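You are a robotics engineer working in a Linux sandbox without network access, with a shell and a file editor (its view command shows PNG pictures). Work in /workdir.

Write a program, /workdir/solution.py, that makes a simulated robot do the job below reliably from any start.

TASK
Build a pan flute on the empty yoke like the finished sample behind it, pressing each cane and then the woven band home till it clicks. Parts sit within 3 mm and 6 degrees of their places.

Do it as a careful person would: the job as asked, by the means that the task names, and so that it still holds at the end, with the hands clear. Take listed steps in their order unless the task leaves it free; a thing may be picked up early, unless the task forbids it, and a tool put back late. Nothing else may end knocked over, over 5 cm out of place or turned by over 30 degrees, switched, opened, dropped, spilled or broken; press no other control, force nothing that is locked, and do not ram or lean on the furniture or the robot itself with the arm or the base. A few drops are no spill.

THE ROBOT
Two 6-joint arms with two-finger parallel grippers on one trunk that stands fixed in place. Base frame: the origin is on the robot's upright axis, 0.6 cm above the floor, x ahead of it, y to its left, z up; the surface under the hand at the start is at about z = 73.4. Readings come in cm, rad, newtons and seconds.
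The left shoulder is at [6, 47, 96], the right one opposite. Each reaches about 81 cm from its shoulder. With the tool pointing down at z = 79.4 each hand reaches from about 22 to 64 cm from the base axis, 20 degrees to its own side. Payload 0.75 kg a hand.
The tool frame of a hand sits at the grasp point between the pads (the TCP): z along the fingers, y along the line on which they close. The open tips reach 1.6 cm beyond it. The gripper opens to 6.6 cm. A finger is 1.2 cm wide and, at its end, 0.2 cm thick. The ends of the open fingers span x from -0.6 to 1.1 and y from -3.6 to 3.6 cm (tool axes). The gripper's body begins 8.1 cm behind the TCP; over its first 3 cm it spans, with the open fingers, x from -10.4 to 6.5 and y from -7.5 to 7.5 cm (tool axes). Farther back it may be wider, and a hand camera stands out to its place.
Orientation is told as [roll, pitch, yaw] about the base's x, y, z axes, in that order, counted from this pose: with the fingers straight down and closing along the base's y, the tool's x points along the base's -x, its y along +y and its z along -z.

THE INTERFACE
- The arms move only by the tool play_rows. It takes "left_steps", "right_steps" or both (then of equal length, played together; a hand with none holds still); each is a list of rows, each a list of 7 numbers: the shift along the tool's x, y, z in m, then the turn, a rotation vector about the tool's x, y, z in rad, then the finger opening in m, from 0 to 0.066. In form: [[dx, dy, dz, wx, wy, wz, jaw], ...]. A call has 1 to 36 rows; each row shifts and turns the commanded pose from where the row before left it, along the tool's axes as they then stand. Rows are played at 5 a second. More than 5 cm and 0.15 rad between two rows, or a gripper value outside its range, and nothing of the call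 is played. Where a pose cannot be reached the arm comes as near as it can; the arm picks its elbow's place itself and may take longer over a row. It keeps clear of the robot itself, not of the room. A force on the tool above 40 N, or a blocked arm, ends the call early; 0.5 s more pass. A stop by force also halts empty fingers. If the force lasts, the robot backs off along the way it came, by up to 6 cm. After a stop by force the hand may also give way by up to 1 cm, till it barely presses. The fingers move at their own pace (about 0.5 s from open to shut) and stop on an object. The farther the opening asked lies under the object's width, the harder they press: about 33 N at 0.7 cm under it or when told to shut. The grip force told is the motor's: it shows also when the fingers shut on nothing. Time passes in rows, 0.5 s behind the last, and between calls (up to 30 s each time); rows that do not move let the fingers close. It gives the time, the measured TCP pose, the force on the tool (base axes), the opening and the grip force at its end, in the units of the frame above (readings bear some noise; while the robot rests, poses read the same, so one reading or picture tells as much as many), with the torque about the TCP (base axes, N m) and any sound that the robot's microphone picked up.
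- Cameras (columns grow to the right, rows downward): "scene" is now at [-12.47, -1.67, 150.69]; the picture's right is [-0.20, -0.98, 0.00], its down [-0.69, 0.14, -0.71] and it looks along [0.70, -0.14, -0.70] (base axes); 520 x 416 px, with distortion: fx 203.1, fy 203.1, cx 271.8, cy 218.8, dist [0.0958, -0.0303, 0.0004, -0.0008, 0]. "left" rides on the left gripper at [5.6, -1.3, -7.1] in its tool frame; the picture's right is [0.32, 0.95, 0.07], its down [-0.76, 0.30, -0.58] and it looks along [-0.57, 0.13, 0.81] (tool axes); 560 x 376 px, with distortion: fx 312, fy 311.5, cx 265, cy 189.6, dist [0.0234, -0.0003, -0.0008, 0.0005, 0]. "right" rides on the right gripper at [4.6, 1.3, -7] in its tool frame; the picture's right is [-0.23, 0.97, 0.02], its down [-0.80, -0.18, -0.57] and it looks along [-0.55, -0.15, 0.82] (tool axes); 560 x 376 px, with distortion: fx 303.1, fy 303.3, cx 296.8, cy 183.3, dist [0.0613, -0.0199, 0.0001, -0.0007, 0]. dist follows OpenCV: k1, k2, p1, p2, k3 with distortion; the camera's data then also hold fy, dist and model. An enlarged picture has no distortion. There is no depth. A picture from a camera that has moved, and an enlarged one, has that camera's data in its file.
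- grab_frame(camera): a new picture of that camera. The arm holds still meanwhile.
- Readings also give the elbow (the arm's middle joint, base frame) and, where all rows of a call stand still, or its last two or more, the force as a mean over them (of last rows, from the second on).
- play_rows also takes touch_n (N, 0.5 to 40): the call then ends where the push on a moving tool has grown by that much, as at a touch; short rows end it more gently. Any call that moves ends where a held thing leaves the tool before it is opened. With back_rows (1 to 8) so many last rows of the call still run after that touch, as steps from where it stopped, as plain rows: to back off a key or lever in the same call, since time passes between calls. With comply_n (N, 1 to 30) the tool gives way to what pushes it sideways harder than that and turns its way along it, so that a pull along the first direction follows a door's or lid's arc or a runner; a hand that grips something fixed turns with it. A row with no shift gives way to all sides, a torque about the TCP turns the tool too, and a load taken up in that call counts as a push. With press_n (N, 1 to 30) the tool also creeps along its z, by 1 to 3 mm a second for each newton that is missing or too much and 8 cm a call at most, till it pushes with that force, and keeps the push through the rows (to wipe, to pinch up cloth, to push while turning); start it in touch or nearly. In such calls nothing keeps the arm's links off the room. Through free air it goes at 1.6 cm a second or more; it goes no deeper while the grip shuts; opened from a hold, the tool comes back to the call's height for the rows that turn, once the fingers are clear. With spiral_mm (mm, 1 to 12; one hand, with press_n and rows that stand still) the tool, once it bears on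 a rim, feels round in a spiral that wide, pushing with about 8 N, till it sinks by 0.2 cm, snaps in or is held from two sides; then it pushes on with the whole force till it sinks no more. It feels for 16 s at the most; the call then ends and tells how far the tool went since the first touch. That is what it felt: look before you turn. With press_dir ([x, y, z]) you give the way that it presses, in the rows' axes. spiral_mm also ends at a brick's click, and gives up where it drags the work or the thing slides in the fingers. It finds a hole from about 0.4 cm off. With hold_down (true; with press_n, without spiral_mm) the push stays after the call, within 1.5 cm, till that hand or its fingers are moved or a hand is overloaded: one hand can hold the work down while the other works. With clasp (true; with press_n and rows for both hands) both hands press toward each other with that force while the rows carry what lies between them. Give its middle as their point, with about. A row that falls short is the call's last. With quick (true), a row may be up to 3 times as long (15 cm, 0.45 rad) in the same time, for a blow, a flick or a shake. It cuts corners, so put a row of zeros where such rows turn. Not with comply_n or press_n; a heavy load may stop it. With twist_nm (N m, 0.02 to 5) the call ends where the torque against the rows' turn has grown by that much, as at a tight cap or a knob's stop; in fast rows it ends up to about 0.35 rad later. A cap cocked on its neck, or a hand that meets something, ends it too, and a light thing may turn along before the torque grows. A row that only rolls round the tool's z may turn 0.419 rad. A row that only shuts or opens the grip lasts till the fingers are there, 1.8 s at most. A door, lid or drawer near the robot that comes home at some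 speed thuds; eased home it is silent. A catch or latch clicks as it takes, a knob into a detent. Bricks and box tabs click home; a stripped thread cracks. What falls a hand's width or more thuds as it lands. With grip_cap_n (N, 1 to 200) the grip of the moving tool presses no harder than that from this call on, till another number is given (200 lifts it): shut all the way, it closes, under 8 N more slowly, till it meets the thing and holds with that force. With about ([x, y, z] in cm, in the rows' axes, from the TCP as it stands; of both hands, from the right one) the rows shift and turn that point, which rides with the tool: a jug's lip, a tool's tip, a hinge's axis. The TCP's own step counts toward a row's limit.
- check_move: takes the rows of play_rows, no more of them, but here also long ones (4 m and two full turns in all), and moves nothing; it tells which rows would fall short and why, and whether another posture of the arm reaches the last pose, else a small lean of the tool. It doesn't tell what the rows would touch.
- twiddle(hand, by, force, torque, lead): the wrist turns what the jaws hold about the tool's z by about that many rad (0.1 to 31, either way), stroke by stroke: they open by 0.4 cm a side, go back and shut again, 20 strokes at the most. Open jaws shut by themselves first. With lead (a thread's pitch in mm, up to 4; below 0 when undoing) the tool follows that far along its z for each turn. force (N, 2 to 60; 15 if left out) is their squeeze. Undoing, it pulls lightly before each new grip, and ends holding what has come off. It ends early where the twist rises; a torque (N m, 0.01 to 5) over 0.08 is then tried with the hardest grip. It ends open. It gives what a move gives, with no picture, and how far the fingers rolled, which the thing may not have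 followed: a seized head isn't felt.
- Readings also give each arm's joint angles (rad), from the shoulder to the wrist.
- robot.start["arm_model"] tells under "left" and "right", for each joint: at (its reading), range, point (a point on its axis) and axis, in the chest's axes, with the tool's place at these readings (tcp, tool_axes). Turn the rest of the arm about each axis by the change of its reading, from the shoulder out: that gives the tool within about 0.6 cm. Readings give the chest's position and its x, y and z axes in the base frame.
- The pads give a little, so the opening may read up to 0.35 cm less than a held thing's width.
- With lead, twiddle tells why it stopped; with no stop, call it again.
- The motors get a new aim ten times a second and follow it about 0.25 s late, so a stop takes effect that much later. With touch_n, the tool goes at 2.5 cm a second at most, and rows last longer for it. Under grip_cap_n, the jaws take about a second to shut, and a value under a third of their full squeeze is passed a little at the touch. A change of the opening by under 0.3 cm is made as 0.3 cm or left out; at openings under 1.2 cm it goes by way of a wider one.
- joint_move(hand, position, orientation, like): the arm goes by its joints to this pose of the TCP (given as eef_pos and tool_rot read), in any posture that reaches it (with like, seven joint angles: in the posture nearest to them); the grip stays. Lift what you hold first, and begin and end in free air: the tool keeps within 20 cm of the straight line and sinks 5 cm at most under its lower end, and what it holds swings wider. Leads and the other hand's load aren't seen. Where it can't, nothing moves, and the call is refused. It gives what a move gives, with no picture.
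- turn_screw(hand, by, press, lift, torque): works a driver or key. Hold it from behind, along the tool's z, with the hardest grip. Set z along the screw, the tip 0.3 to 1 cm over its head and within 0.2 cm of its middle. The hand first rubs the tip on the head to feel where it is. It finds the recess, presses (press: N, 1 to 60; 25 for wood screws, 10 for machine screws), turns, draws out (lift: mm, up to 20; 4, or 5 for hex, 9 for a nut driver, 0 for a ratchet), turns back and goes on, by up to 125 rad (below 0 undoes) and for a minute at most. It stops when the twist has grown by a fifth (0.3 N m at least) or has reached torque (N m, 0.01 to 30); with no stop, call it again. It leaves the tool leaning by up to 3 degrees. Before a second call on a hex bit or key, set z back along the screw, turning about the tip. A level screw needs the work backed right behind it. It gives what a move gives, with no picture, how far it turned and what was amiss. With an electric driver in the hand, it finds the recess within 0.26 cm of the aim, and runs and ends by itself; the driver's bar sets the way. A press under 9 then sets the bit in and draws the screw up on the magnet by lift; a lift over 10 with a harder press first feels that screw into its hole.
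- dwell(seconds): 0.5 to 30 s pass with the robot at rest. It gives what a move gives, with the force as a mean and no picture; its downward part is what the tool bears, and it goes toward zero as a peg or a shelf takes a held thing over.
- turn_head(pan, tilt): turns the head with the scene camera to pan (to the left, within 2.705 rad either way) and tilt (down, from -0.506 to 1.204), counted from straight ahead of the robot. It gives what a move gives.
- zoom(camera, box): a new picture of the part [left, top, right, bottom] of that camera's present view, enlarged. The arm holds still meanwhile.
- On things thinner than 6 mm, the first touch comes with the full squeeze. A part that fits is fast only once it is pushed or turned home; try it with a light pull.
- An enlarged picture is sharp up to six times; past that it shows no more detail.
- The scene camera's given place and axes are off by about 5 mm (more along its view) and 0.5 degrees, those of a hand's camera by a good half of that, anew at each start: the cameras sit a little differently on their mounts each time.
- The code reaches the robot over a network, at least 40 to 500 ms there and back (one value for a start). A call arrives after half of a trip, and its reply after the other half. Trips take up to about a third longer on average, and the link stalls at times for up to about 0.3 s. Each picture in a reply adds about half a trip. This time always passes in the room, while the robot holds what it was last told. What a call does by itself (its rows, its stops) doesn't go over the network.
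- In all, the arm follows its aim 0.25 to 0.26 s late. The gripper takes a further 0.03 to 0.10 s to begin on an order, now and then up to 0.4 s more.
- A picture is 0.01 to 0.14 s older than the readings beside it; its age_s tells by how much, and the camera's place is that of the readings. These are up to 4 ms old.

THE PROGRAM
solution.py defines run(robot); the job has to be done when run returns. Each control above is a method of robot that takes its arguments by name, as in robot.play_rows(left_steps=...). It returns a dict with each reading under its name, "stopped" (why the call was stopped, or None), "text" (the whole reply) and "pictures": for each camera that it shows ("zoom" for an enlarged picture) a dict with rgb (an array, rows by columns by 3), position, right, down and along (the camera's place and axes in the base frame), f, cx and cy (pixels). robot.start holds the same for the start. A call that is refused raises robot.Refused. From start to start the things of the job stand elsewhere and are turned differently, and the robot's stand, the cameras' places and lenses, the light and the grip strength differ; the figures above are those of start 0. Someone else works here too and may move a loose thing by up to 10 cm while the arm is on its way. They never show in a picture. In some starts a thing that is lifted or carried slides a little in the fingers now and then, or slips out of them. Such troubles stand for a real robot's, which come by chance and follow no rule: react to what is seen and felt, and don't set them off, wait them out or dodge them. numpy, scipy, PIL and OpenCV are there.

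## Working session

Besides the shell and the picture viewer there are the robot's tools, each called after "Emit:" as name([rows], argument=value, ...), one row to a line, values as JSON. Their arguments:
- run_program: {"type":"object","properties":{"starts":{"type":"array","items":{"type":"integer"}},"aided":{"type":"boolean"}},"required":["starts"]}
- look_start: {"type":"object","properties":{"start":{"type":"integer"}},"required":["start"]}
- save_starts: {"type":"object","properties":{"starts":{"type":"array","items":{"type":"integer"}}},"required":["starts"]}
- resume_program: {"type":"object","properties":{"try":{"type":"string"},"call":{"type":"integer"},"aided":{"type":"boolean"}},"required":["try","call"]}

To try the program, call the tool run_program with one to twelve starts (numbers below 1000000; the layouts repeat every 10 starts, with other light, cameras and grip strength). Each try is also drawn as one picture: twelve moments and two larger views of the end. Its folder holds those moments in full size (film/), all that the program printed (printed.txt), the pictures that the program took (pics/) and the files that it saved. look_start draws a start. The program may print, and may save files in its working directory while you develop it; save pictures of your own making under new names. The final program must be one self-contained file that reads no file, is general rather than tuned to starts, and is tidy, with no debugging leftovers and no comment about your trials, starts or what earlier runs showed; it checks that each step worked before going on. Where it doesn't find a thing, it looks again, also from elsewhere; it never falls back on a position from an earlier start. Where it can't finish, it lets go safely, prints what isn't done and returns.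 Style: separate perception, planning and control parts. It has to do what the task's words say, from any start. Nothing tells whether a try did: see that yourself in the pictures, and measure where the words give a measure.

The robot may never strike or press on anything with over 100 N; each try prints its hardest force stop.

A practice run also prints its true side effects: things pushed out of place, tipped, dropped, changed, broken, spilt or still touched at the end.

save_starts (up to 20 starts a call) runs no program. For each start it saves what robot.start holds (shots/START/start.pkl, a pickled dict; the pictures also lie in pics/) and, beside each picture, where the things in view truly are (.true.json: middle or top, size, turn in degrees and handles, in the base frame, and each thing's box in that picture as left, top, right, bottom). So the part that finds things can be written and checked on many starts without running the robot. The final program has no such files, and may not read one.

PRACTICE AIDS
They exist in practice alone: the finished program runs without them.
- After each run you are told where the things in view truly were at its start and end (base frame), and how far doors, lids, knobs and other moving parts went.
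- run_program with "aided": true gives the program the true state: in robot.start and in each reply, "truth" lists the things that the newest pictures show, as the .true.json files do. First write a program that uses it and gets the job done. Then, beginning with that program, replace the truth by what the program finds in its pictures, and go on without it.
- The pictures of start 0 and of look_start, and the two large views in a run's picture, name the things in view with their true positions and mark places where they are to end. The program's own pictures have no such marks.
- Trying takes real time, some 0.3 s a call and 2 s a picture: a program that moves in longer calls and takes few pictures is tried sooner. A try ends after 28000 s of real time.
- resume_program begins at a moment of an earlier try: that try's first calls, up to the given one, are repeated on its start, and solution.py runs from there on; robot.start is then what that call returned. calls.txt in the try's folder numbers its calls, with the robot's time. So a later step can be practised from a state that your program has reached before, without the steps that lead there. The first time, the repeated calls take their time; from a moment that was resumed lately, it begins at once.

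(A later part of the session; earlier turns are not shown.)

```bash
cd /workdir && wc -l src/*.py && cat src/00_head.py src/10_parts.py src/15_hand.py src/20_fit.py
```

```text
  195 src/00_head.py
   42 src/10_parts.py
   47 src/15_hand.py
  227 src/20_fit.py
  370 src/30_see.py
   93 src/40_kin.py
  251 src/50_plan.py
  221 src/60_arm.py
  330 src/70_job.py
 1776 total
"""Builds a pan flute: seven canes go into the yoke, then the woven band goes over them.

Lengths are in cm, angles in rad and forces in N. A pose is a 4 x 4 matrix in the base frame.
"""
import functools
import itertools
import re

import cv2
import numpy as np
from scipy.optimize import linear_sum_assignment
from scipy.spatial.transform import Rotation

# ======================================================================================
# Geometry
# ======================================================================================

X, Y, Z = np.eye(3)
DEG = np.pi / 180


def unit(v):
    return v / np.maximum(np.linalg.norm(v, axis=-1, keepdims=True), 1e-12)


def spin(vector):
    return Rotation.from_rotvec(vector).as_matrix()


def spin_of(matrix):
    return Rotation.from_matrix(matrix).as_rotvec()


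def angle_between(a, b):
    return float(np.arccos(np.clip(unit(a) @ unit(b), -1, 1)))


def align(a, b):
    """The smallest rotation that turns direction a into direction b."""
    return spin(unit(np.cross(a, b)) * angle_between(a, b))


def pose(place=(0, 0, 0), axes=np.eye(3)):
    result = np.eye(4)
    result[:3, :3], result[:3, 3] = axes, place
    return result


def inverse(frame):
    return pose(-frame[:3, :3].T @ frame[:3, 3], frame[:3, :3].T)


def carry(frame, points):
    return np.asarray(points, float) @ frame[:3, :3].T + frame[:3, 3]


def box_corners(frame, low, high):
    return carry(frame, list(itertools.product(*zip(low, high))))


def raised(frame, height):
    return pose(height * Z) @ frame


def offset(a, b):
    """The shift and the turn that lead from pose a to pose b, in base axes."""
    return np.r_[b[:3, 3] - a[:3, 3], spin_of(b[:3, :3] @ a[:3, :3].T)]


def turn_about(point, axes):
    """The motion that applies a rotation about a fixed point."""
    return pose(point - axes @ point, axes)


def skew(v):
    return np.cross(np.eye(3), v)


class Shape:
    """A rigid body in its own frame.

    boxes: (low corner, high corner); posts: upright cones (x, y, z0, z1, r0, r1);
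    rings: level circles on its surface (x, y, z, r); lines: other edges (from, to).
    """

    def __init__(self, boxes=(), posts=(), rings=(), lines=(), spacing=0.3):
        self.boxes = [(np.minimum(a, b), np.maximum(a, b)) for a, b in boxes]
        self.posts, self.spacing = list(posts), spacing
        lines, rims = list(lines), []
        for low, high in self.boxes:
            corners = box_corners(np.eye(4), low, high)
            lines += [(corners[i], corners[i | bit])
                      for i in range(8) for bit in (1, 2, 4) if not i & bit]
        for x, y, z0, z1, r0, r1 in self.posts:
            rims += [rim for rim in ((x, y, z0, r0), (x, y, z1, r1)) if rim not in rims]
        self.edges = [self._line(*line) for line in lines] + [self._ring(*rim) for rim in rims]
        self.rings = [self._ring(*ring) for ring in rings]
        self.points = np.vstack(self.edges)[:, :3]
        self.low, self.high = self.points.min(0), self.points.max(0)
        self.length = (self.high - self.low).max()

    def _line(self, a, b):
        a, b = np.array(a, float), np.array(b, float)
        count = max(1, round(np.linalg.norm(b - a) / self.spacing))
        steps = (np.arange(count)[:, None] + 0.5) / count
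        return np.hstack([a + steps * (b - a), np.tile(unit(b - a), (count, 1))])

    def _ring(self, x, y, z, r):
        turns = np.linspace(0, 2 * np.pi, max(10, round(7 * r / self.spacing)), endpoint=False)
        outward = np.column_stack([np.cos(turns), np.sin(turns), 0 * turns])
        return np.hstack([(x, y, z) + r * outward, np.cross(Z, outward)])

    def outline(self, eye):
        """Points on all edges and silhouettes for an eye there, and their directions."""
        edges = self.edges + [ring for ring in self.rings if abs(unit(eye - ring[0, :3])[2]) > 0.25]
        for x, y, z0, z1, r0, r1 in self.posts:
            slope = (r1 - r0) / (z1 - z0)
            cosine = (r0 + slope * (eye[2] - z0)) / max(np.hypot(eye[0] - x, eye[1] - y), 1e-6)
            for side in (-1, 1) if abs(cosine) < 1 else ():
                turn = np.arctan2(eye[1] - y, eye[0] - x) + side * np.arccos(cosine)
                outward = np.array([np.cos(turn), np.sin(turn), 0])
                edges.append(self._line((x, y, z0) + r0 * outward, (x, y, z1) + r1 * outward))
        return np.hsplit(np.vstack(edges), 2)

    def hides(self, points, eye, skin=0.015):
        """Which of the points the body hides from the eye."""
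        ray = eye - points
        ray[np.abs(ray) < 1e-9] = 1e-9
        hidden = np.zeros(len(points), bool)

        def crosses(low, high):
            a, b = (low + skin - points) / ray, (high - skin - points) / ray
            return np.maximum(np.minimum(a, b).max(1), 0) < np.minimum(np.maximum(a, b).min(1), 1)

        if not crosses(self.low, self.high).any():
            return hidden
        for box in self.boxes:
            hidden |= crosses(*box)
        for x, y, z0, z1, r0, r1 in self.posts:
            a, b = (z0 + skin - points[:, 2]) / ray[:, 2], (z1 - skin - points[:, 2]) / ray[:, 2]
            enter, leave = np.maximum(np.minimum(a, b), 0), np.minimum(np.maximum(a, b), 1)
            slope = (r1 - r0) / (z1 - z0)
            aside, radius = points[:, :2] - (x, y), r0 - skin + slope * (points[:, 2] - z0)
            square = (ray[:, :2] ** 2).sum(1) - (slope * ray[:, 2]) ** 2
            linear = (aside * ray[:, :2]).sum(1) - radius * slope * ray[:, 2]
            constant = (aside ** 2).sum(1) - radius ** 2
            for t in (enter, leave, np.clip(-linear / (square + 1e-12), enter, leave)):
                hidden |= (enter < leave) & ((square * t + 2 * linear) * t + constant < 0)
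        return hidden

    def distance(self, points):
        """How far each point lies outside the body; negative inside."""
        gaps = [np.maximum(low - points, points - high) for low, high in self.boxes]
        for x, y, z0, z1, r0, r1 in self.posts:
            gaps.append(np.column_stack([np.hypot(points[:, 0] - x, points[:, 1] - y) - max(r0, r1),
                                         np.maximum(z0 - points[:, 2], points[:, 2] - z1)]))
        return np.min([np.linalg.norm(np.maximum(gap, 0), axis=1) + np.minimum(gap.max(1), 0)
                       for gap in gaps], axis=0)


class Body:
    """A shape at a pose."""

    def __init__(self, shape, frame=None, name=""):
        self.shape, self.frame, self.name = shape, frame, name

    def at(self, frame):
        return Body(self.shape, frame, self.name)

    @property
    def middle(self):
        return carry(self.frame, (self.shape.low + self.shape.high) / 2)

    @property
    def corners(self):
        return box_corners(self.frame, self.shape.low, self.shape.high)

    @property
    def axis(self):
        """The direction in which the body is longest."""
        return self.frame[:3, (self.shape.high - self.shape.low).argmax()]

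    def spine(self, count=9):
        """Points along the body's axis, and its radius round them."""
        _, radius, half = np.sort(self.shape.high - self.shape.low) / 2
        return self.middle + np.linspace(-1, 1, count)[:, None] * (half - 0.6 * radius) * self.axis, radius

    def hides(self, points, eye):
        local = inverse(self.frame)
        return self.shape.hides(carry(local, points), carry(local, eye))

    def distance(self, points):
        return self.shape.distance(carry(inverse(self.frame), points))


# ======================================================================================
# The parts. Their frames have x along the row of holes, from wide to narrow, and z up.
# ======================================================================================

CANE_NAMES = ("red", "orange", "yellow", "green", "teal", "blue", "purple")
CANE_LENGTHS = (16.5, 14.7, 13.1, 12.3, 11.0, 9.8, 8.7)
CANE_RADII = (0.95, 0.91, 0.87, 0.83, 0.79, 0.75, 0.71)
HOLES = (-6.36, -4.0, -1.72, 0.48, 2.6, 4.64, 6.6)
COLLAR_LOW, COLLAR_HIGH, CANE_SEAT, BAND_SEAT = 3.6, 4.3, 0.88, 5.25
CANE_TOPS = [CANE_SEAT + length - BAND_SEAT for length in CANE_LENGTHS]  # over the band's seat
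YOKE_LOW, YOKE_TOP, PEG_X = 3.1, 4.4, 8.5
BAND_HEIGHT, BAND_WIDTH, BAND_STRIPES = 1.6, 3.0, (0.2, 0.36, 1.24, 1.4)
RACK_TOP, RACK_FLOOR, RACK_PITCH = 2.6, 0.5, 5.2
SEAT_GAP, SEAT_TILT = 0.3, 6 * DEG
SIDES = (-1, 1)

STAND = Shape(
    boxes=[((-13, -3.5, 0), (13, 3.5, 0.68))]
    + [((s * 7.92, -2.38, 0.68), (s * 10.5, 2.38, YOKE_LOW)) for s in SIDES]
    + [((s * 9.6, -2.38, YOKE_LOW), (s * 10.5, 2.38, 4.1)) for s in SIDES]
    + [((s * 7.92, t * 1.6, YOKE_LOW), (s * 9.6, t * 2.38, 4.1)) for s in SIDES for t in SIDES],
    rings=[(s * 11.9, 0, 0.68, 0.38) for s in SIDES])
YOKE = Shape(
    boxes=[((-9.5, -1.49, YOKE_LOW), (9.5, 1.49, YOKE_TOP))],
    posts=[(s * PEG_X, 0, *part) for s in SIDES for part in
           ((YOKE_TOP, 5.1, 0.64, 0.64), (5.1, 6.05, 0.34, 0.34), (6.05, 6.3, 0.34, 0.15))],
    rings=[(x, 0, YOKE_TOP, r + 0.03) for x, r in zip(HOLES, CANE_RADII)], spacing=0.22)
RACK = Shape(boxes=[((-10.5, -2.5, 0), (10.5, 2.5, RACK_TOP))],
             rings=[(s * 9.7, s * 1.7, RACK_TOP, 0.38) for s in SIDES])
BAND = Shape(
    boxes=[((-9.5, -BAND_WIDTH / 2, 0), (9.5, BAND_WIDTH / 2, BAND_HEIGHT))],
    rings=[(x, 0, z, r + 0.055) for x, r in zip(HOLES, CANE_RADII) for z in (0, BAND_HEIGHT)]
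    + [(s * PEG_X, 0, z, 0.37) for s in SIDES for z in (0, BAND_HEIGHT)],
    lines=[[(end * 9.4, s * BAND_WIDTH / 2, z) for end in SIDES] for s in SIDES for z in BAND_STRIPES],
    spacing=0.22)
CANES = [Shape(posts=[(0, 0, 0, COLLAR_LOW, r, r),
                      (0, 0, COLLAR_LOW, COLLAR_HIGH, r + 0.2, r + 0.2),
                      (0, 0, COLLAR_HIGH, length - 0.24, r, r),
                      (0, 0, length - 0.24, length, r, r - 0.22)], spacing=0.15)
         for length, r in zip(CANE_LENGTHS, CANE_RADII)]


# ======================================================================================
# The robot: the gripper in its tool frame, and the deck under the arms in the chest's
# ======================================================================================

OPEN = 6.6
PINCH = np.array([0.3, 0.0, 0.8])  # where a part is held
TIP = np.array([0.82, 0.0, 1.6])  # the lowest corner of the fingers when the hand leans
# Cross-sections of a finger: z, least x, greatest x, inner and outer face beyond the opening.
FINGER = np.array([(1.6, -0.14, 0.82, 0.0, 0.25), (-1.4, -1.2, 1.44, 0.28, 1.49),
                   (-4.3, -2.5, 2.1, 0.65, 2.8), (-5.5, -3.0, 3.1, 0.8, 2.9),
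                   (-7.2, -2.1, 2.1, 0.9, 2.9)])
PALM = [((-2.1, -7.5, -10.2), (3.1, 7.5, -7.2)), ((-3.8, -1.6, -13.6), (1.4, 1.6, -8.6)),
        ((-11.4, -2.6, -14.2), (-3.8, 2.6, -9.6)), ((-2.8, -2.8, -20.0), (2.8, 2.8, -13.6))]
FOREARM = Shape(posts=[(0, 0, -3, 33, 3.5, 3.5)], spacing=3)
DECK = Shape(boxes=[((-30, -58, -30), (17.7, 58, -12.7))], spacing=10)


def finger_section(z):
    return [np.interp(-z, -FINGER[:, 0], FINGER[:, k]) for k in range(1, 5)]


def finger_points(jaw, side, levels):
    return np.array([(x, side * (jaw / 2 + y), z) for z in levels
                     for cut in [finger_section(z)] for x in cut[:2] for y in cut[2:]])


def fingertip_shape(jaw):
    """The edges of the fingertips that stand out in the hand's own camera."""
    lines = []
    for side in SIDES:
        corners = finger_points(jaw - 0.03, side, FINGER[:2, 0])
        lines += [corners[[0, 2]], corners[[3, 7]], corners[[0, 4]]]
    return Shape(lines=lines, spacing=0.1)


@functools.cache
def hand_shape(jaw, camera):
    """Boxes round the fingers, the palm and a camera at that place."""
    boxes = PALM + [(np.subtract(camera, 1.0), np.add(camera, 1.0))]
    for front, back in itertools.pairwise((1.6, 0.8, 0.0, -1.4, -3.0, -4.5, -7.2)):
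        low, high, _, outer = finger_section(max(back, -5.5))
        inner = finger_section(front)[2]
        boxes += [((low, side * (jaw / 2 + inner), back), (high, side * (jaw / 2 + outer), front))
                  for side in SIDES]
    return Shape(boxes, spacing=1.2)


# ======================================================================================
# Perception: laying the edges of known shapes on pictures
# ======================================================================================

class View:
    """An undistorted picture with its camera.

    blind: marks the pixels that tell nothing; screens: the bodies that may hide others in it.
    """

    BINS = 12

    def __init__(self, picture):
        self.focal = np.array([picture["f"], picture.get("fy", picture["f"])], float)
        self.centre = np.array([picture["cx"], picture["cy"]], float)
        axes = np.column_stack([picture[axis] for axis in ("right", "down", "along")])
        self.frame = pose(picture["position"], spin(spin_of(axes)))
        self.rgb = np.asarray(picture["rgb"], np.float32)
        self.size = np.array(self.rgb.shape[1::-1])
        self.lens = np.array(picture.get("dist", np.zeros(5)), float)
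        if self.lens.any():
            matrix = np.diag([*self.focal, 1.0])
            matrix[:2, 2] = self.centre
            maps = cv2.initUndistortRectifyMap(matrix, self.lens, None, matrix,
                                               self.rgb.shape[1::-1], cv2.CV_32FC1)
            self.rgb = cv2.remap(self.rgb, *maps, cv2.INTER_CUBIC, borderMode=cv2.BORDER_REPLICATE)
        self.smooth = cv2.GaussianBlur(self.rgb, (0, 0), 0.9)
        self.slopes = [cv2.Scharr(self.smooth, -1, *order) / 32 for order in ((1, 0), (0, 1))]
        strength = np.sqrt((self.slopes[0] ** 2 + self.slopes[1] ** 2).sum(2))
        self.faint = float(np.clip(3.5 * np.percentile(strength, 35), 2.5, 7.0))
        self.blind, self.screens = np.zeros(self.rgb.shape[:2], np.uint8), []
        self._gaps = None

    @property
    def eye(self):
        return self.frame[:3, 3]

    def project(self, points):
        local = (points - self.eye) @ self.frame[:3, :3]
        return self.centre + self.focal * local[..., :2] / np.maximum(local[..., 2:], 0.3)

    def raw_pixels(self, points):
        """Where the points lie in the camera's own, distorted picture."""
        flat = np.clip((self.project(points) - self.centre) / self.focal, -1.4, 1.4)
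        r2 = (flat ** 2).sum(-1, keepdims=True)
        return self.centre + self.focal * flat * (1 + self.lens[0] * r2 + self.lens[1] * r2 ** 2)

    def cells(self, pixels):
        whole = np.clip(np.rint(pixels), 0, self.size - 1).astype(int)
        return whole[..., 1], whole[..., 0]

    def faces(self, points):
        return self.shows(self.project(points)) & ((points - self.eye) @ self.frame[:3, 2] > 2)

    def shows(self, pixels):
        inside = ((pixels > 3) & (pixels < self.size - 4)).all(-1)
        return inside & (self.blind[self.cells(pixels)] == 0)

    @staticmethod
    def sample(image, pixels):
        return cv2.remap(image, pixels.astype(np.float32), None, cv2.INTER_CUBIC)

    def edge_gaps(self):
        """For each direction, the distance of each pixel from an edge that runs that way."""
        if self._gaps is None:
            dx, dy = self.slopes
            xx, yy, xy = (dx * dx).sum(2), (dy * dy).sum(2), (dx * dy).sum(2)
            across, strength = 0.5 * np.arctan2(2 * xy, xx - yy), 50 * np.sqrt(xx + yy)
            edges = cv2.Canny(np.int16(strength * np.cos(across)), np.int16(strength * np.sin(across)),
                              50 * self.faint, 90 * self.faint, L2gradient=True) > 0
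            edges &= self.blind == 0
            edges[[0, -1]] = edges[:, [0, -1]] = False
            runs = (np.abs(np.cos(across - k * np.pi / self.BINS)) < 0.3 for k in range(self.BINS))
            self._gaps = np.array([cv2.distanceTransform(np.uint8(~(edges & run)), cv2.DIST_L2, 3)
                                   for run in runs])
            self._gaps[:, [0, -1]] = self._gaps[:, :, [0, -1]] = 99
        return self._gaps

    def edges_near(self, pixels, normals, reach):
        """Offset along each normal to the likeliest edge within reach, and how clear it is."""
        steps = np.arange(-np.ceil(reach) - 1, np.ceil(reach) + 1.1, 0.5)
        track = pixels[:, None] + steps[:, None] * normals[:, None]
        profile = np.linalg.norm(sum(self.sample(slope, track) * normals[:, None, [k]]
                                     for k, slope in enumerate(self.slopes)), axis=2)
        before, here, after = profile[:, :-2], profile[:, 1:-1], profile[:, 2:]
        peaks = (here >= before) & (here > after) & (here > self.faint)
        clarity = peaks * here / (here + self.faint)
        best = np.arange(len(pixels)), (clarity * np.exp(-(steps[1:-1] / reach) ** 2)).argmax(1)
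        bend = np.minimum(before[best] - 2 * here[best] + after[best], -1e-6)
        fine = np.clip(0.25 * (before[best] - after[best]) / bend, -0.5, 0.5)
        return steps[1:-1][best[1]] + fine, clarity[best]


class Doubt:
    """How far a pose may be off: the covariance of a shift and a turn about a pivot."""

    def __init__(self, pivot, shift, turn, axes=np.eye(3)):
        self.pivot = np.array(pivot, float)
        root = np.kron(np.eye(2), axes) * np.r_[np.ones(3) * shift, np.ones(3) * turn]
        self.spread = root @ root.T + 1e-10 * np.eye(6)

    def __add__(self, other):
        lever = np.eye(6)
        lever[:3, 3:] = skew(other.pivot - self.pivot)
        total = Doubt(self.pivot, 0, 0)
        total.spread = self.spread + lever @ other.spread @ lever.T
        return total

    def motion(self, step):
        return pose(step[:3]) @ turn_about(self.pivot, spin(step[3:]))


class Fit:
    """Finds the rigid motion that lays the edges of some bodies on those in the views.

    motion: what takes the bodies from where they were expected to where they are seen.
    counts, support: for each view, how many edge points show and what share was found.
    """

    def __init__(self, bodies, views, doubt, tries=4000):
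        self.bodies, self.views, self.doubt = bodies, views, doubt
        starts = [np.zeros(6)] + (self._search(tries) if tries else [])
        rough = max((self._settle(step, (5, 3, 2)) for step in starts), key=lambda found: found[0])
        self.score, self.step, self.support = self._settle(rough[1], (2.5, 1.8, 1.5))
        self.motion = doubt.motion(self.step)
        self.frame = self.motion @ bodies[0].frame
        self.counts = [len(self._visible(view, self.step)[0]) for view in views]

    def holds(self, share, count=40):
        """Whether that many edge points show, and that share of them was found."""
        return sum(self.counts) >= count and np.dot(self.support, self.counts) > share * sum(self.counts)

    def _visible(self, view, step):
        """Edge points and directions, before the motion, that the view shows after it."""
        motion = self.doubt.motion(step)
        moved = [body.at(motion @ body.frame) for body in self.bodies]
        outlines = [body.shape.outline(carry(inverse(body.frame), view.eye)) for body in moved]
        points = np.vstack([carry(body.frame, p) for body, (p, _) in zip(moved, outlines)])
        runs = np.vstack([t @ body.frame[:3, :3].T for body, (_, t) in zip(moved, outlines)])
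        keep = view.faces(points)
        points, runs = points[keep], runs[keep]
        for body in moved + [screen for screen in view.screens if screen not in self.bodies]:
            keep = ~body.hides(points, view.eye)
            points, runs = points[keep], runs[keep]
        return carry(inverse(motion), points), runs @ motion[:3, :3]

    def _search(self, tries):
        """A few distinct motions that fit roughly, by annealed random search."""
        random = np.random.default_rng(0)
        root = np.linalg.cholesky(self.doubt.spread)
        samples, stiffness = [], np.zeros((6, 6))
        for view in self.views:
            points, runs = self._visible(view, np.zeros(6))
            if len(points) < 8:
                continue
            _, normals, rates = self._linearise(view, points, runs, np.zeros(6))
            bins = np.rint(np.arctan2(-normals[:, 0], normals[:, 1]) / np.pi * View.BINS).astype(int) % View.BINS
            rare_first = np.argsort(random.random(len(bins)) * np.bincount(bins)[bins])
            pick = rare_first[:np.clip(len(bins) // 3, 60, 220)]
            samples.append((view, points[pick] - self.doubt.pivot, bins[pick]))
            stiffness += root.T @ rates[pick].T @ rates[pick] @ root / len(pick)
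        if not samples:
            return []

        def merit(draws, blur):
            steps = draws @ root.T
            turns = spin(steps[:, 3:]).transpose(0, 2, 1)
            total = -0.002 * (draws ** 2).sum(1)
            for view, arms, bins in samples:
                cells = view.cells(view.project(arms @ turns + self.doubt.pivot + steps[:, None, :3]))
                gaps = np.minimum(view.edge_gaps()[(bins, *cells)], 99)
                total += (1 / (1 + (gaps / blur) ** 2)).mean(1) / len(samples)
            return total

        def leaders(draws, blur, count):
            draws, kept = draws[np.argsort(-merit(draws, blur))], []
            while len(draws) and len(kept) < count:
                kept.append(draws[0])
                apart = draws - draws[0]
                draws = draws[((apart @ stiffness) * apart).sum(1) > blur ** 2]
            return np.array(kept)

        best = leaders(1.2 * random.normal(size=(tries, 6)), 5.0, 60)
        for reach, blur, count in ((4.0, 4.0, 30), (2.5, 3.0, 12), (1.3, 2.0, 4)):
            wobble = np.linalg.cholesky(np.linalg.inv(stiffness / reach ** 2 + 3 * np.eye(6)))
            draws = np.repeat(best, 1200 // len(best), axis=0)
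            draws += random.normal(size=draws.shape) @ wobble.T
            best = leaders(np.vstack([best, draws]), blur, count)
        return list(best @ root.T)

    def _linearise(self, view, points, runs, step):
        """Pixels and normals of edge points, and their travel per unit of further motion."""
        motion = self.doubt.motion(step)
        points, runs = carry(motion, points), runs @ motion[:3, :3].T
        pixels = view.project(points)
        normals = unit(view.project(points + 0.01 * runs) - pixels)[:, ::-1] * (-1, 1)
        rates = np.column_stack([((view.project(points + 1e-3 * axis) - pixels) * normals).sum(1)
                                 for axis in (X, Y, Z)]) / 1e-3
        arms = points - self.doubt.pivot - step[:3]
        return pixels, normals, np.hstack([rates, np.cross(arms, rates)])

    def _settle(self, step, reaches):
        """Robust least squares on the distances to the nearest edges."""
        prior = np.linalg.inv(self.doubt.spread)
        edges = [self._visible(view, step) for view in self.views]
        for reach in np.repeat(reaches, 3):
            stiffness, pull, support = prior.copy(), -prior @ step, []
            for view, (points, runs) in zip(self.views, edges):
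                if len(points) < 8:
                    support.append(0.0)
                    continue
                pixels, normals, rates = self._linearise(view, points, runs, step)
                offsets, clarity = view.edges_near(pixels, normals, reach)
                near = np.maximum(1 - (offsets / reach) ** 2, 0) * view.shows(pixels)
                weights = clarity * near ** 2
                stiffness += rates.T @ (weights[:, None] * rates)
                pull += rates.T @ (weights * offsets)
                support.append(float(np.mean(near * np.minimum(1.4 * clarity, 1))))
            change = np.linalg.solve(stiffness, pull)
            step = np.r_[step[:3] + change[:3], spin_of(spin(change[3:]) @ spin(step[3:]))]
        return np.mean(support) - 0.002 * step @ prior @ step, step, support


def score(fit):
    return fit.score
```

```bash
cd /workdir && cat src/30_see.py
```

```text
# ======================================================================================
# Perception: finding the things
# ======================================================================================

TABLE_ABOUT = 73.4
WORK_AREA = ((18.0, -66.0), (78.0, 66.0))
CELL = 0.5
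WARMTH, REDNESS = np.array([1, 0, -1]), np.array([1, -1.5, 0.5])


class Trouble(Exception):
    """A step did not work."""


class Bench:
    """What is known about the things on the table, and from where the head sees them."""

    def __init__(self, chest):
        self.table, self.head, self.deck = TABLE_ABOUT, None, Body(DECK, chest)
        self.stand, self.yoke, self.racks = None, None, []
        self.canes = [Body(shape, None, name + " cane") for shape, name in zip(CANES, CANE_NAMES)]
        self.band = Body(BAND, None, "band")
        self.seated = []

    def things(self, but=()):
        return [body for body in (self.stand, self.yoke, *self.racks, *self.canes, self.band)
                if body is not None and body.frame is not None and body not in but]

    def loose(self):
        return [part for part in (*self.canes, self.band) if part not in self.seated]

    def seat(self, part):
        """The pose of a cane or of the band on the finished flute."""
        if part is self.band:
            return self.yoke.frame @ pose(BAND_SEAT * Z)
        return self.yoke.frame @ pose((HOLES[self.canes.index(part)], 0, CANE_SEAT))

    def gap(self, part):
        """How high a part is over its seat."""
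        return part.frame[2, 3] - self.seat(part)[2, 3]

    def run_in(self, part):
        """How far above its seat a part is already guided by its hole or by the canes."""
        return CANE_TOPS[2] if part is self.band else 3.0

    def bears(self, part):
        """Whether a part would stay where it is without the hand."""
        return self.engaged(part) or part.corners[:, 2].min() < self.table + RACK_FLOOR + 0.6

    def engaged(self, part):
        """Whether a part is so far on its way onto the yoke that it can only slide home."""
        place = inverse(self.seat(part)) @ part.frame
        return np.hypot(*place[:2, 3]) < 0.8 and place[2, 3] < self.run_in(part) and place[2, 2] > np.cos(12 * DEG)


def both_ways(frame):
    return frame, frame @ pose(axes=spin(np.pi * Z))


def girth(part):
    """The width of a cane or of the band between the jaws."""
    return BAND_WIDTH if part.shape is BAND else 2 * CANE_RADII[CANES.index(part.shape)]


def lies(frame):
    return abs(frame[2, 2]) < 0.7


def lying(cane):
    """The pose of a cane that lies along x on its collar and its top end, with its middle over the origin."""
    length = cane.shape.high[2]
    top = pose((length / 2, 0, girth(cane) / 2), spin((90 * DEG + 0.2 / (length - COLLAR_HIGH)) * Y))
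    return top @ pose(-length * Z)


class Eyes:
    """Takes pictures and keeps the bench up to date. The head camera sets the frame."""

    def __init__(self, link, bench, arms):
        self.link, self.bench, self.arms = link, bench, arms
        self.whole = {name: View(picture) for name, picture in link.start["pictures"].items()}
        self.wood = None  # how much warmer in colour wood is than the table

    def turn_head(self, pan, tilt):
        self.link.call("turn_head", pan=pan, tilt=tilt)
        self.whole["scene"] = View(self.link.call("grab_frame", camera="scene")["pictures"]["scene"])

    def _zoom(self, camera, points, margin):
        whole = self.whole[camera]
        padded = np.vstack([points + margin * axis for axis in (X, Y, Z, -X, -Y, -Z)])
        pixels = np.clip(whole.raw_pixels(padded), 0, whole.size)
        half = whole.size * np.clip((np.ptp(pixels, axis=0) / whole.size).max(), 1 / 6, 0.94) / 2
        middle = np.clip((pixels.min(0) + pixels.max(0)) / 2, half, whole.size - half)
        box = np.rint(np.r_[middle - half, middle + half]).astype(int).tolist()
        view = View(self.link.call("zoom", camera=camera, box=box)["pictures"]["zoom"])
        view.frame = whole.frame
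        return view

    def _screens(self, viewer=None):
        limbs = [body for arm in self.arms if arm is not viewer for body in arm.bodies()]
        return [*self.bench.things(), self.bench.deck, *limbs]

    def from_head(self, points, margin=2.0):
        view = self._zoom("scene", points, margin)
        view.screens = self._screens()
        return view

    def from_hand(self, arm, points=None, margin=1.0):
        """A picture from a hand's camera, all of it or round the points, with its fingers masked."""
        self.whole[arm.name].frame = arm.hand @ arm.camera
        if points is None:
            view = View(self.link.call("grab_frame", camera=arm.name)["pictures"][arm.name])
            view.frame = arm.hand @ arm.camera
        else:
            view = self._zoom(arm.name, points, margin)
        for side in SIDES:
            for levels in itertools.pairwise(FINGER[:4, 0]):
                outline = view.project(carry(arm.hand, finger_points(arm.width, side, levels)))
                cv2.fillConvexPoly(view.blind, cv2.convexHull(np.int32(outline)), 1)
        view.blind, view.screens = cv2.dilate(view.blind, np.ones((9, 9), np.uint8)), self._screens(arm)
        return view

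    def mount_camera(self, arm):
        """Corrects the camera's place on the hand by where it sees the open fingertips."""
        view = self.from_hand(arm)
        view.blind[:] = 0
        fit = Fit([Body(fingertip_shape(arm.width), arm.hand)], [view], Doubt(view.eye, 0.25, 0.3 * DEG))
        if fit.holds(0.65):
            arm.camera = inverse(fit.frame) @ view.frame

    def plan_view(self, height, look):
        """The work area from above, on a level that high over the table, in log colours less the table's.

        What the known things hide is left blank.
        """
        (x0, y0), (x1, y1) = WORK_AREA
        grid = np.stack(np.meshgrid(np.arange(x0, x1, CELL), np.arange(y0, y1, CELL),
                                    [self.bench.table + height], indexing="ij"), -1)[:, :, 0]
        view, points = look(grid[::10, ::10].reshape(-1, 3)), grid.reshape(-1, 3)
        beneath = view.eye + (points - view.eye) * (view.eye[2] - self.bench.table) / (view.eye[2] - points[0, 2])
        hidden = np.any([~view.faces(points)] + [body.hides(beneath, view.eye) for body in view.screens], axis=0)
        bare = cv2.dilate(np.uint8(hidden).reshape(grid.shape[:2]), np.ones((3, 3), np.uint8)) == 0
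        colours = np.log(np.maximum(view.sample(view.smooth, view.project(grid)), 0) + 10)
        return (colours - np.median(colours[bare], axis=0)) * bare[..., None]

    def bars(self, mask, length, width, count):
        """Level poses on the table of the bars of that size that fill the mask best."""
        reach = np.arange(-round(length / 2 / CELL) - 4, round(length / 2 / CELL) + 5) * CELL
        offsets = np.stack(np.meshgrid(reach, reach, indexing="ij"), -1)
        yaws, fills = np.arange(0, np.pi, 3 * DEG), []
        for yaw in yaws:
            beyond = (np.abs(offsets @ spin(yaw * Z)[:2, :2]) - (length / 2, width / 2)).max(-1)
            inside, rim = np.clip(0.5 - beyond / CELL, 0, 1), (beyond > 0.5) & (beyond < 2)
            fills.append(cv2.filter2D(np.float32(mask), -1, inside / inside.sum() - 0.5 * rim / rim.sum()))
        fill, found = np.max(fills, axis=0), []
        places = np.moveaxis(np.indices(mask.shape), 0, -1) * CELL + WORK_AREA[0]
        while len(found) < count and fill.max() > 0.2:
            cell = np.unravel_index(fill.argmax(), fill.shape)
            axes = spin(yaws[np.argmax([one[cell] for one in fills])] * Z)
            found.append(pose((*places[cell], self.bench.table), axes))
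            fill[(np.abs((places - places[cell]) @ axes[:2, :2]) < (0.7 * length, 0.9 * width)).all(-1)] = 0
        return found

    def _fixtures(self):
        """The fits of the stands and of the racks among the wooden bars, each with its view."""
        warmth, stands, racks = self.plan_view(1.5, self.from_head) @ WARMTH, [], []
        self.wood = np.percentile(warmth, 98.5)
        for guess in (bar for share in (0.4, 0.25, 0.55) for bar in self.bars(warmth > share * self.wood, 22, 7, 9)):
            if any(np.linalg.norm((fit.frame - guess)[:3, 3]) < 12 for fit, _ in stands + racks):
                continue
            view = self.from_head(box_corners(guess, (-14, -4, 0), (14, 4, 12)), 3.0)
            doubt = Doubt(guess[:3, 3], (1.5, 1.0, 0.1), (0, 0, 3 * DEG), guess[:3, :3]) \
                + Doubt(guess[:3, 3], (0, 0, 1.5), 0.5 * DEG, align(Z, view.eye - guess[:3, 3]))
            fits = [Fit([Body(RACK, guess)], [view], doubt, tries=10000)]
            fits += [Fit([Body(STAND, frame), Body(YOKE, frame)], [view], doubt, tries=10000)
                     for frame in both_ways(guess)]
            best = max(fits, key=score)
            if best.holds(0.68):
                (racks if best is fits[0] else stands).append((best, view))
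            if stands and len(racks) >= 2:
                break
        return stands, racks

    def find_fixtures(self):
        """Whether the yoke on its stand and the two racks are found. They level the head camera."""
        bench, (stands, racks) = self.bench, self._fixtures()
        if not stands or len(racks) < 2:
            return False
        fit, view = stands[0]
        level = turn_about(view.eye, align(fit.frame[:3, 2], Z))
        self.whole["scene"].frame = level @ view.frame
        bench.stand, bench.yoke = Body(STAND, level @ fit.frame), Body(YOKE, level @ fit.frame)
        bench.table, bench.head, bench.racks = bench.stand.frame[2, 3], view.eye, []
        for fit, view in racks:
            view.frame, frame = level @ view.frame, level @ fit.frame
            sight = frame[:3, 3] - view.eye
            frame = pose(view.eye + sight * (bench.table - view.eye[2]) / sight[2],
                         align(frame[:3, 2], Z) @ frame[:3, :3])
            doubt = Doubt(frame[:3, 3], (0.2, 0.2, 0.05), (0.1 * DEG, 0.1 * DEG, DEG))
            bench.racks.append(Body(RACK, Fit([Body(RACK, frame)], [view], doubt, tries=0).frame))
        return True

    def find_racked(self, canes, look, drawn=0.0):
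        """Whether all these canes are found in rack holes, about so far drawn out. Their lengths tell them apart."""
        others, fits = [body for body in self.bench.things(canes) if body in self.bench.canes], []
        for rack in self.bench.racks:
            view = look(box_corners(rack.frame, (-10, -2, 0), (10, 2, 17.5)), 2.0)
            for along in np.arange(-3, 4) * RACK_PITCH / 2:
                foot = carry(rack.frame, (along, 0, RACK_FLOOR + drawn))
                if all(np.linalg.norm(other.frame[:2, 3] - foot[:2]) > 1.5 for other in others):
                    doubt = Doubt(foot, (0.1, 0.1, 0.03 + drawn), (0.6 * DEG, 0.6 * DEG, 0))
                    fits.append([Fit([cane.at(pose(foot))], [view], doubt, int(2000 * drawn)) for cane in canes])
        merits = np.array([[(fit.support[0] - 0.45) * fit.counts[0] for fit in row] for row in fits])
        for hole, k in zip(*linear_sum_assignment(-np.maximum(merits, 0))):
            canes[k].frame = fits[hole][k].frame if fits[hole][k].holds(0.6) else None
        return all(cane.frame is not None for cane in canes)

    def _at_rest(self, part, shift):
        """The doubt about a part. A lying cane may have rolled, and a loose band may have been pushed along."""
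        if lies(part.frame):
            return Doubt(min(part.spine()[0], key=lambda point: point[2]), (0.8, 0.8, shift), 8 * DEG)
        along = 2.5 * (part is self.bench.band and not self.bench.engaged(part))
        return Doubt(part.middle, (shift + along, shift, shift), DEG, part.frame[:3, :3])

    def find_again(self, part, look):
        """Finds a part close to where it was, or else forgets its place."""
        fit = Fit([part], [look(part.corners, 3.0)], self._at_rest(part, 0.2), 10000)
        part.frame = fit.frame if fit.holds(0.6) and np.linalg.norm(fit.step[:3]) < 1.0 else None

    def find_lost(self, part, look):
        """Whether a part is found in a rack, on the table or on the yoke."""
        return (part in self.bench.canes and self.find_racked([part], look, drawn=1.0)
                or self.find_on_table(part, look) or self.find_on_yoke(part, look))

    def _over_seat(self, part, views):
        """The best fit of a part, given at its seat, that sits there or is stuck above it."""
        doubts = (Doubt(part.frame[:3, 3], (0.05, 0.05, rise), np.radians((0.3, tilt, 0.1)), part.frame[:3, :3])
                  for rise, tilt in ((0.15, 1), (1.5, 1.5), (5, 2)))
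        fits = [Fit([part], views, doubt) for doubt in doubts]
        return max(fits, key=lambda fit: fit.score - (fit.step[2] < -0.5))

    def find_on_yoke(self, part, look):
        """Whether a part is found at its seat or stuck above it."""
        guess = part.at(self.bench.seat(part))
        fit = self._over_seat(guess, [look(np.vstack([guess.corners, guess.corners + 9 * Z]), 3.0)])
        part.frame = fit.frame if fit.holds(0.62) and fit.step[2] > -0.5 else None
        return part.frame is not None

    def _resting(self, part, bar, eye):
        """Poses in which a part that lies flat or stands would look like this bar, each with its doubt."""
        place = bar[:3, 3]
        for level in both_ways(bar):
            if part is self.bench.band:
                yield level, Doubt(place, (0.7, 0.7, 0.08), (0.2 * DEG, 0.2 * DEG, 3 * DEG))
            else:
                yield level @ lying(part), Doubt(place, (1.2, 0.5, 0.08), (0, DEG, 4 * DEG), bar[:3, :3])
        if part is not self.bench.band:
            foot = place + (eye - place) * (1, 1, 0) * (part.shape.high[2] / 2 - 1) / (eye - place)[2]
            yield pose(foot), Doubt(foot, (1.2, 1.2, 0.05), (0.3 * DEG, 0.3 * DEG, 0))

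    def _leaning(self, part, bar):
        """Likewise for a part with one end on the table and the other on something."""
        for level, side in itertools.product(both_ways(bar), SIDES):
            end = carry(level, side * part.shape.length / 2 * X)
            rest = level if part is self.bench.band else level @ lying(part)
            yield (turn_about(end, spin(side * 12 * DEG * level[:3, 1])) @ rest,
                   Doubt(end, (2.5, 1.0, 0.1), (0.2 * DEG, 6 * DEG, 8 * DEG), bar[:3, :3]))

    def find_on_table(self, part, look):
        """Whether a part is found anywhere on the bare table."""
        if part is self.bench.band:
            redness = self.plan_view(BAND_HEIGHT, look) @ REDNESS
            mask = redness > 0.5 * np.percentile(redness, 99.8)
        else:
            mask = self.plan_view(1.0, look) @ WARMTH > 0.6 * self.wood
        blobs = cv2.connectedComponents(np.uint8(mask))[1]
        mask &= np.bincount(blobs.ravel())[blobs] * CELL ** 2 < 4 * part.shape.length * girth(part)
        for bar in self.bars(mask, part.shape.length, girth(part), 5):
            view = look(box_corners(bar, (-10, -2, 0), (10, 2, 2)), 3.0)
            level, leaning = (max((Fit([part.at(guess)], [view], doubt, 8000) for guess, doubt in guesses), key=score)
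                              for guesses in (self._resting(part, bar, view.eye), self._leaning(part, bar)))
            fit = leaning if leaning.score > level.score + 0.06 else level
            if fit.holds(0.6):
                part.frame = fit.frame
                return True
        return False

    def find_hand(self, arm, tries=3000, but=()):
        """Corrects where the hand is by how its camera sees the bench. Gives the view, and if that worked."""
        view = self.from_hand(arm)
        fit = Fit(self.bench.things(but), [view], arm.linkage.doubt(arm.q), tries)
        if fit.holds(0.52, 100):
            arm.seen_at(inverse(fit.motion) @ arm.hand)
            view.frame = arm.hand @ arm.camera
        return view, fit.holds(0.52, 100)

    def sight(self, arm, part):
        """Finds a part from the hand that is about to take or press it."""
        view, found = self.find_hand(arm, but=[part])
        fit = Fit([part], [view], self._at_rest(part, 0.2 if found else 0.4), 10000)
        if not fit.holds(0.5) or np.linalg.norm(fit.step[:3]) > 1.5:
            raise Trouble(f"the {part.name} is not where it was")
        part.frame = fit.frame

    def _register(self, view):
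        """The fit of the flute, as far as it is built, in a view. The stand helps out while there is little of it."""
        bench = self.bench
        bodies = [bench.yoke, *bench.seated] + [bench.stand] * (len(bench.seated) < 2)
        fit = Fit(bodies, [view], Doubt(bench.yoke.middle, 0.1, 0.2 * DEG), tries=0)
        if fit.holds(0.68):
            return fit
        return max(fit, Fit(bodies, [view], Doubt(bench.yoke.middle, 0.3, 1.5 * DEG), 10000), key=score)

    @staticmethod
    def _shifted(fit):
        return fit.holds(0.6) and np.linalg.norm(fit.step * (1, 1, 1, 15, 15, 15)) > 0.8

    def find_yoke(self):
        """Follows the flute if it has shifted on its stand."""
        flute = [self.bench.yoke, *self.bench.seated]
        fit = self._register(self.from_head(np.vstack([body.corners for body in flute])))
        for body in flute if self._shifted(fit) else ():
            body.frame = fit.motion @ body.frame

    def yoke_views(self, watcher, points):
        """Pictures round the points and the yoke from the head and from a hand, both set right by the flute."""
        views = [self.from_head(np.vstack([points, self.bench.yoke.corners])), self.from_hand(watcher, points, 1.2)]
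        fits = [self._register(view) for view in views]
        if not any(fit.holds(0.5) for fit in fits):
            raise Trouble("the yoke is not seen on its stand")
        if self._shifted(fits[0]):
            raise Trouble("the yoke has shifted on its stand")
        for view, fit in zip(views, fits):
            view.frame = inverse(fit.motion) @ view.frame
        watcher.seen_at(views[1].frame @ inverse(watcher.camera))
        return views

    def watch(self, arm, watcher=None, carried=False):
        """Finds how the load sits in the hand, from the head and, at the yoke, from the other hand too.

        A load that has just been carried may have slid far, so it is sought more widely.
        """
        part = arm.load
        if watcher:
            views = self.yoke_views(watcher, np.vstack([part.corners, part.at(self.bench.seat(part)).corners]))
        else:
            views = [self.from_head(part.corners)]
        fit, pinch = None, carry(arm.hand, PINCH)
        for scale, tries in ((1, 3000), (3, 20000), (8, 40000)):
            slide = scale * np.array([(0.3, 0.05, 0.3), (0.4 * DEG, 2.5 * DEG, 0.4 * DEG)])
            wider = Fit([part], views, Doubt(pinch, *slide, arm.hand[:3, :3]) + arm.linkage.doubt(arm.q), tries)
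            pinched = part.at(wider.frame).distance([pinch])[0] < 0.5
            if fit is None or pinched and wider.score > fit.score + 0.03:
                fit = wider
            if fit.holds(0.56) and not carried:
                break
        if not fit.holds(0.5):
            raise Trouble(f"the {part.name} is not seen in the hand")
        part.frame, arm.held = fit.frame, inverse(arm.hand) @ fit.frame

    def inspect(self, part, watcher):
        """Finds a part that was left on the yoke, and tells whether it sits in its place."""
        part.frame = self.bench.seat(part)
        fit = self._over_seat(part, self.yoke_views(watcher, part.corners))
        if not fit.holds(0.5):
            raise Trouble(f"the {part.name} is not seen on the yoke")
        part.frame = fit.frame
        return np.abs(fit.step[:3]).max() < SEAT_GAP and np.linalg.norm(fit.step[3:]) < SEAT_TILT
```

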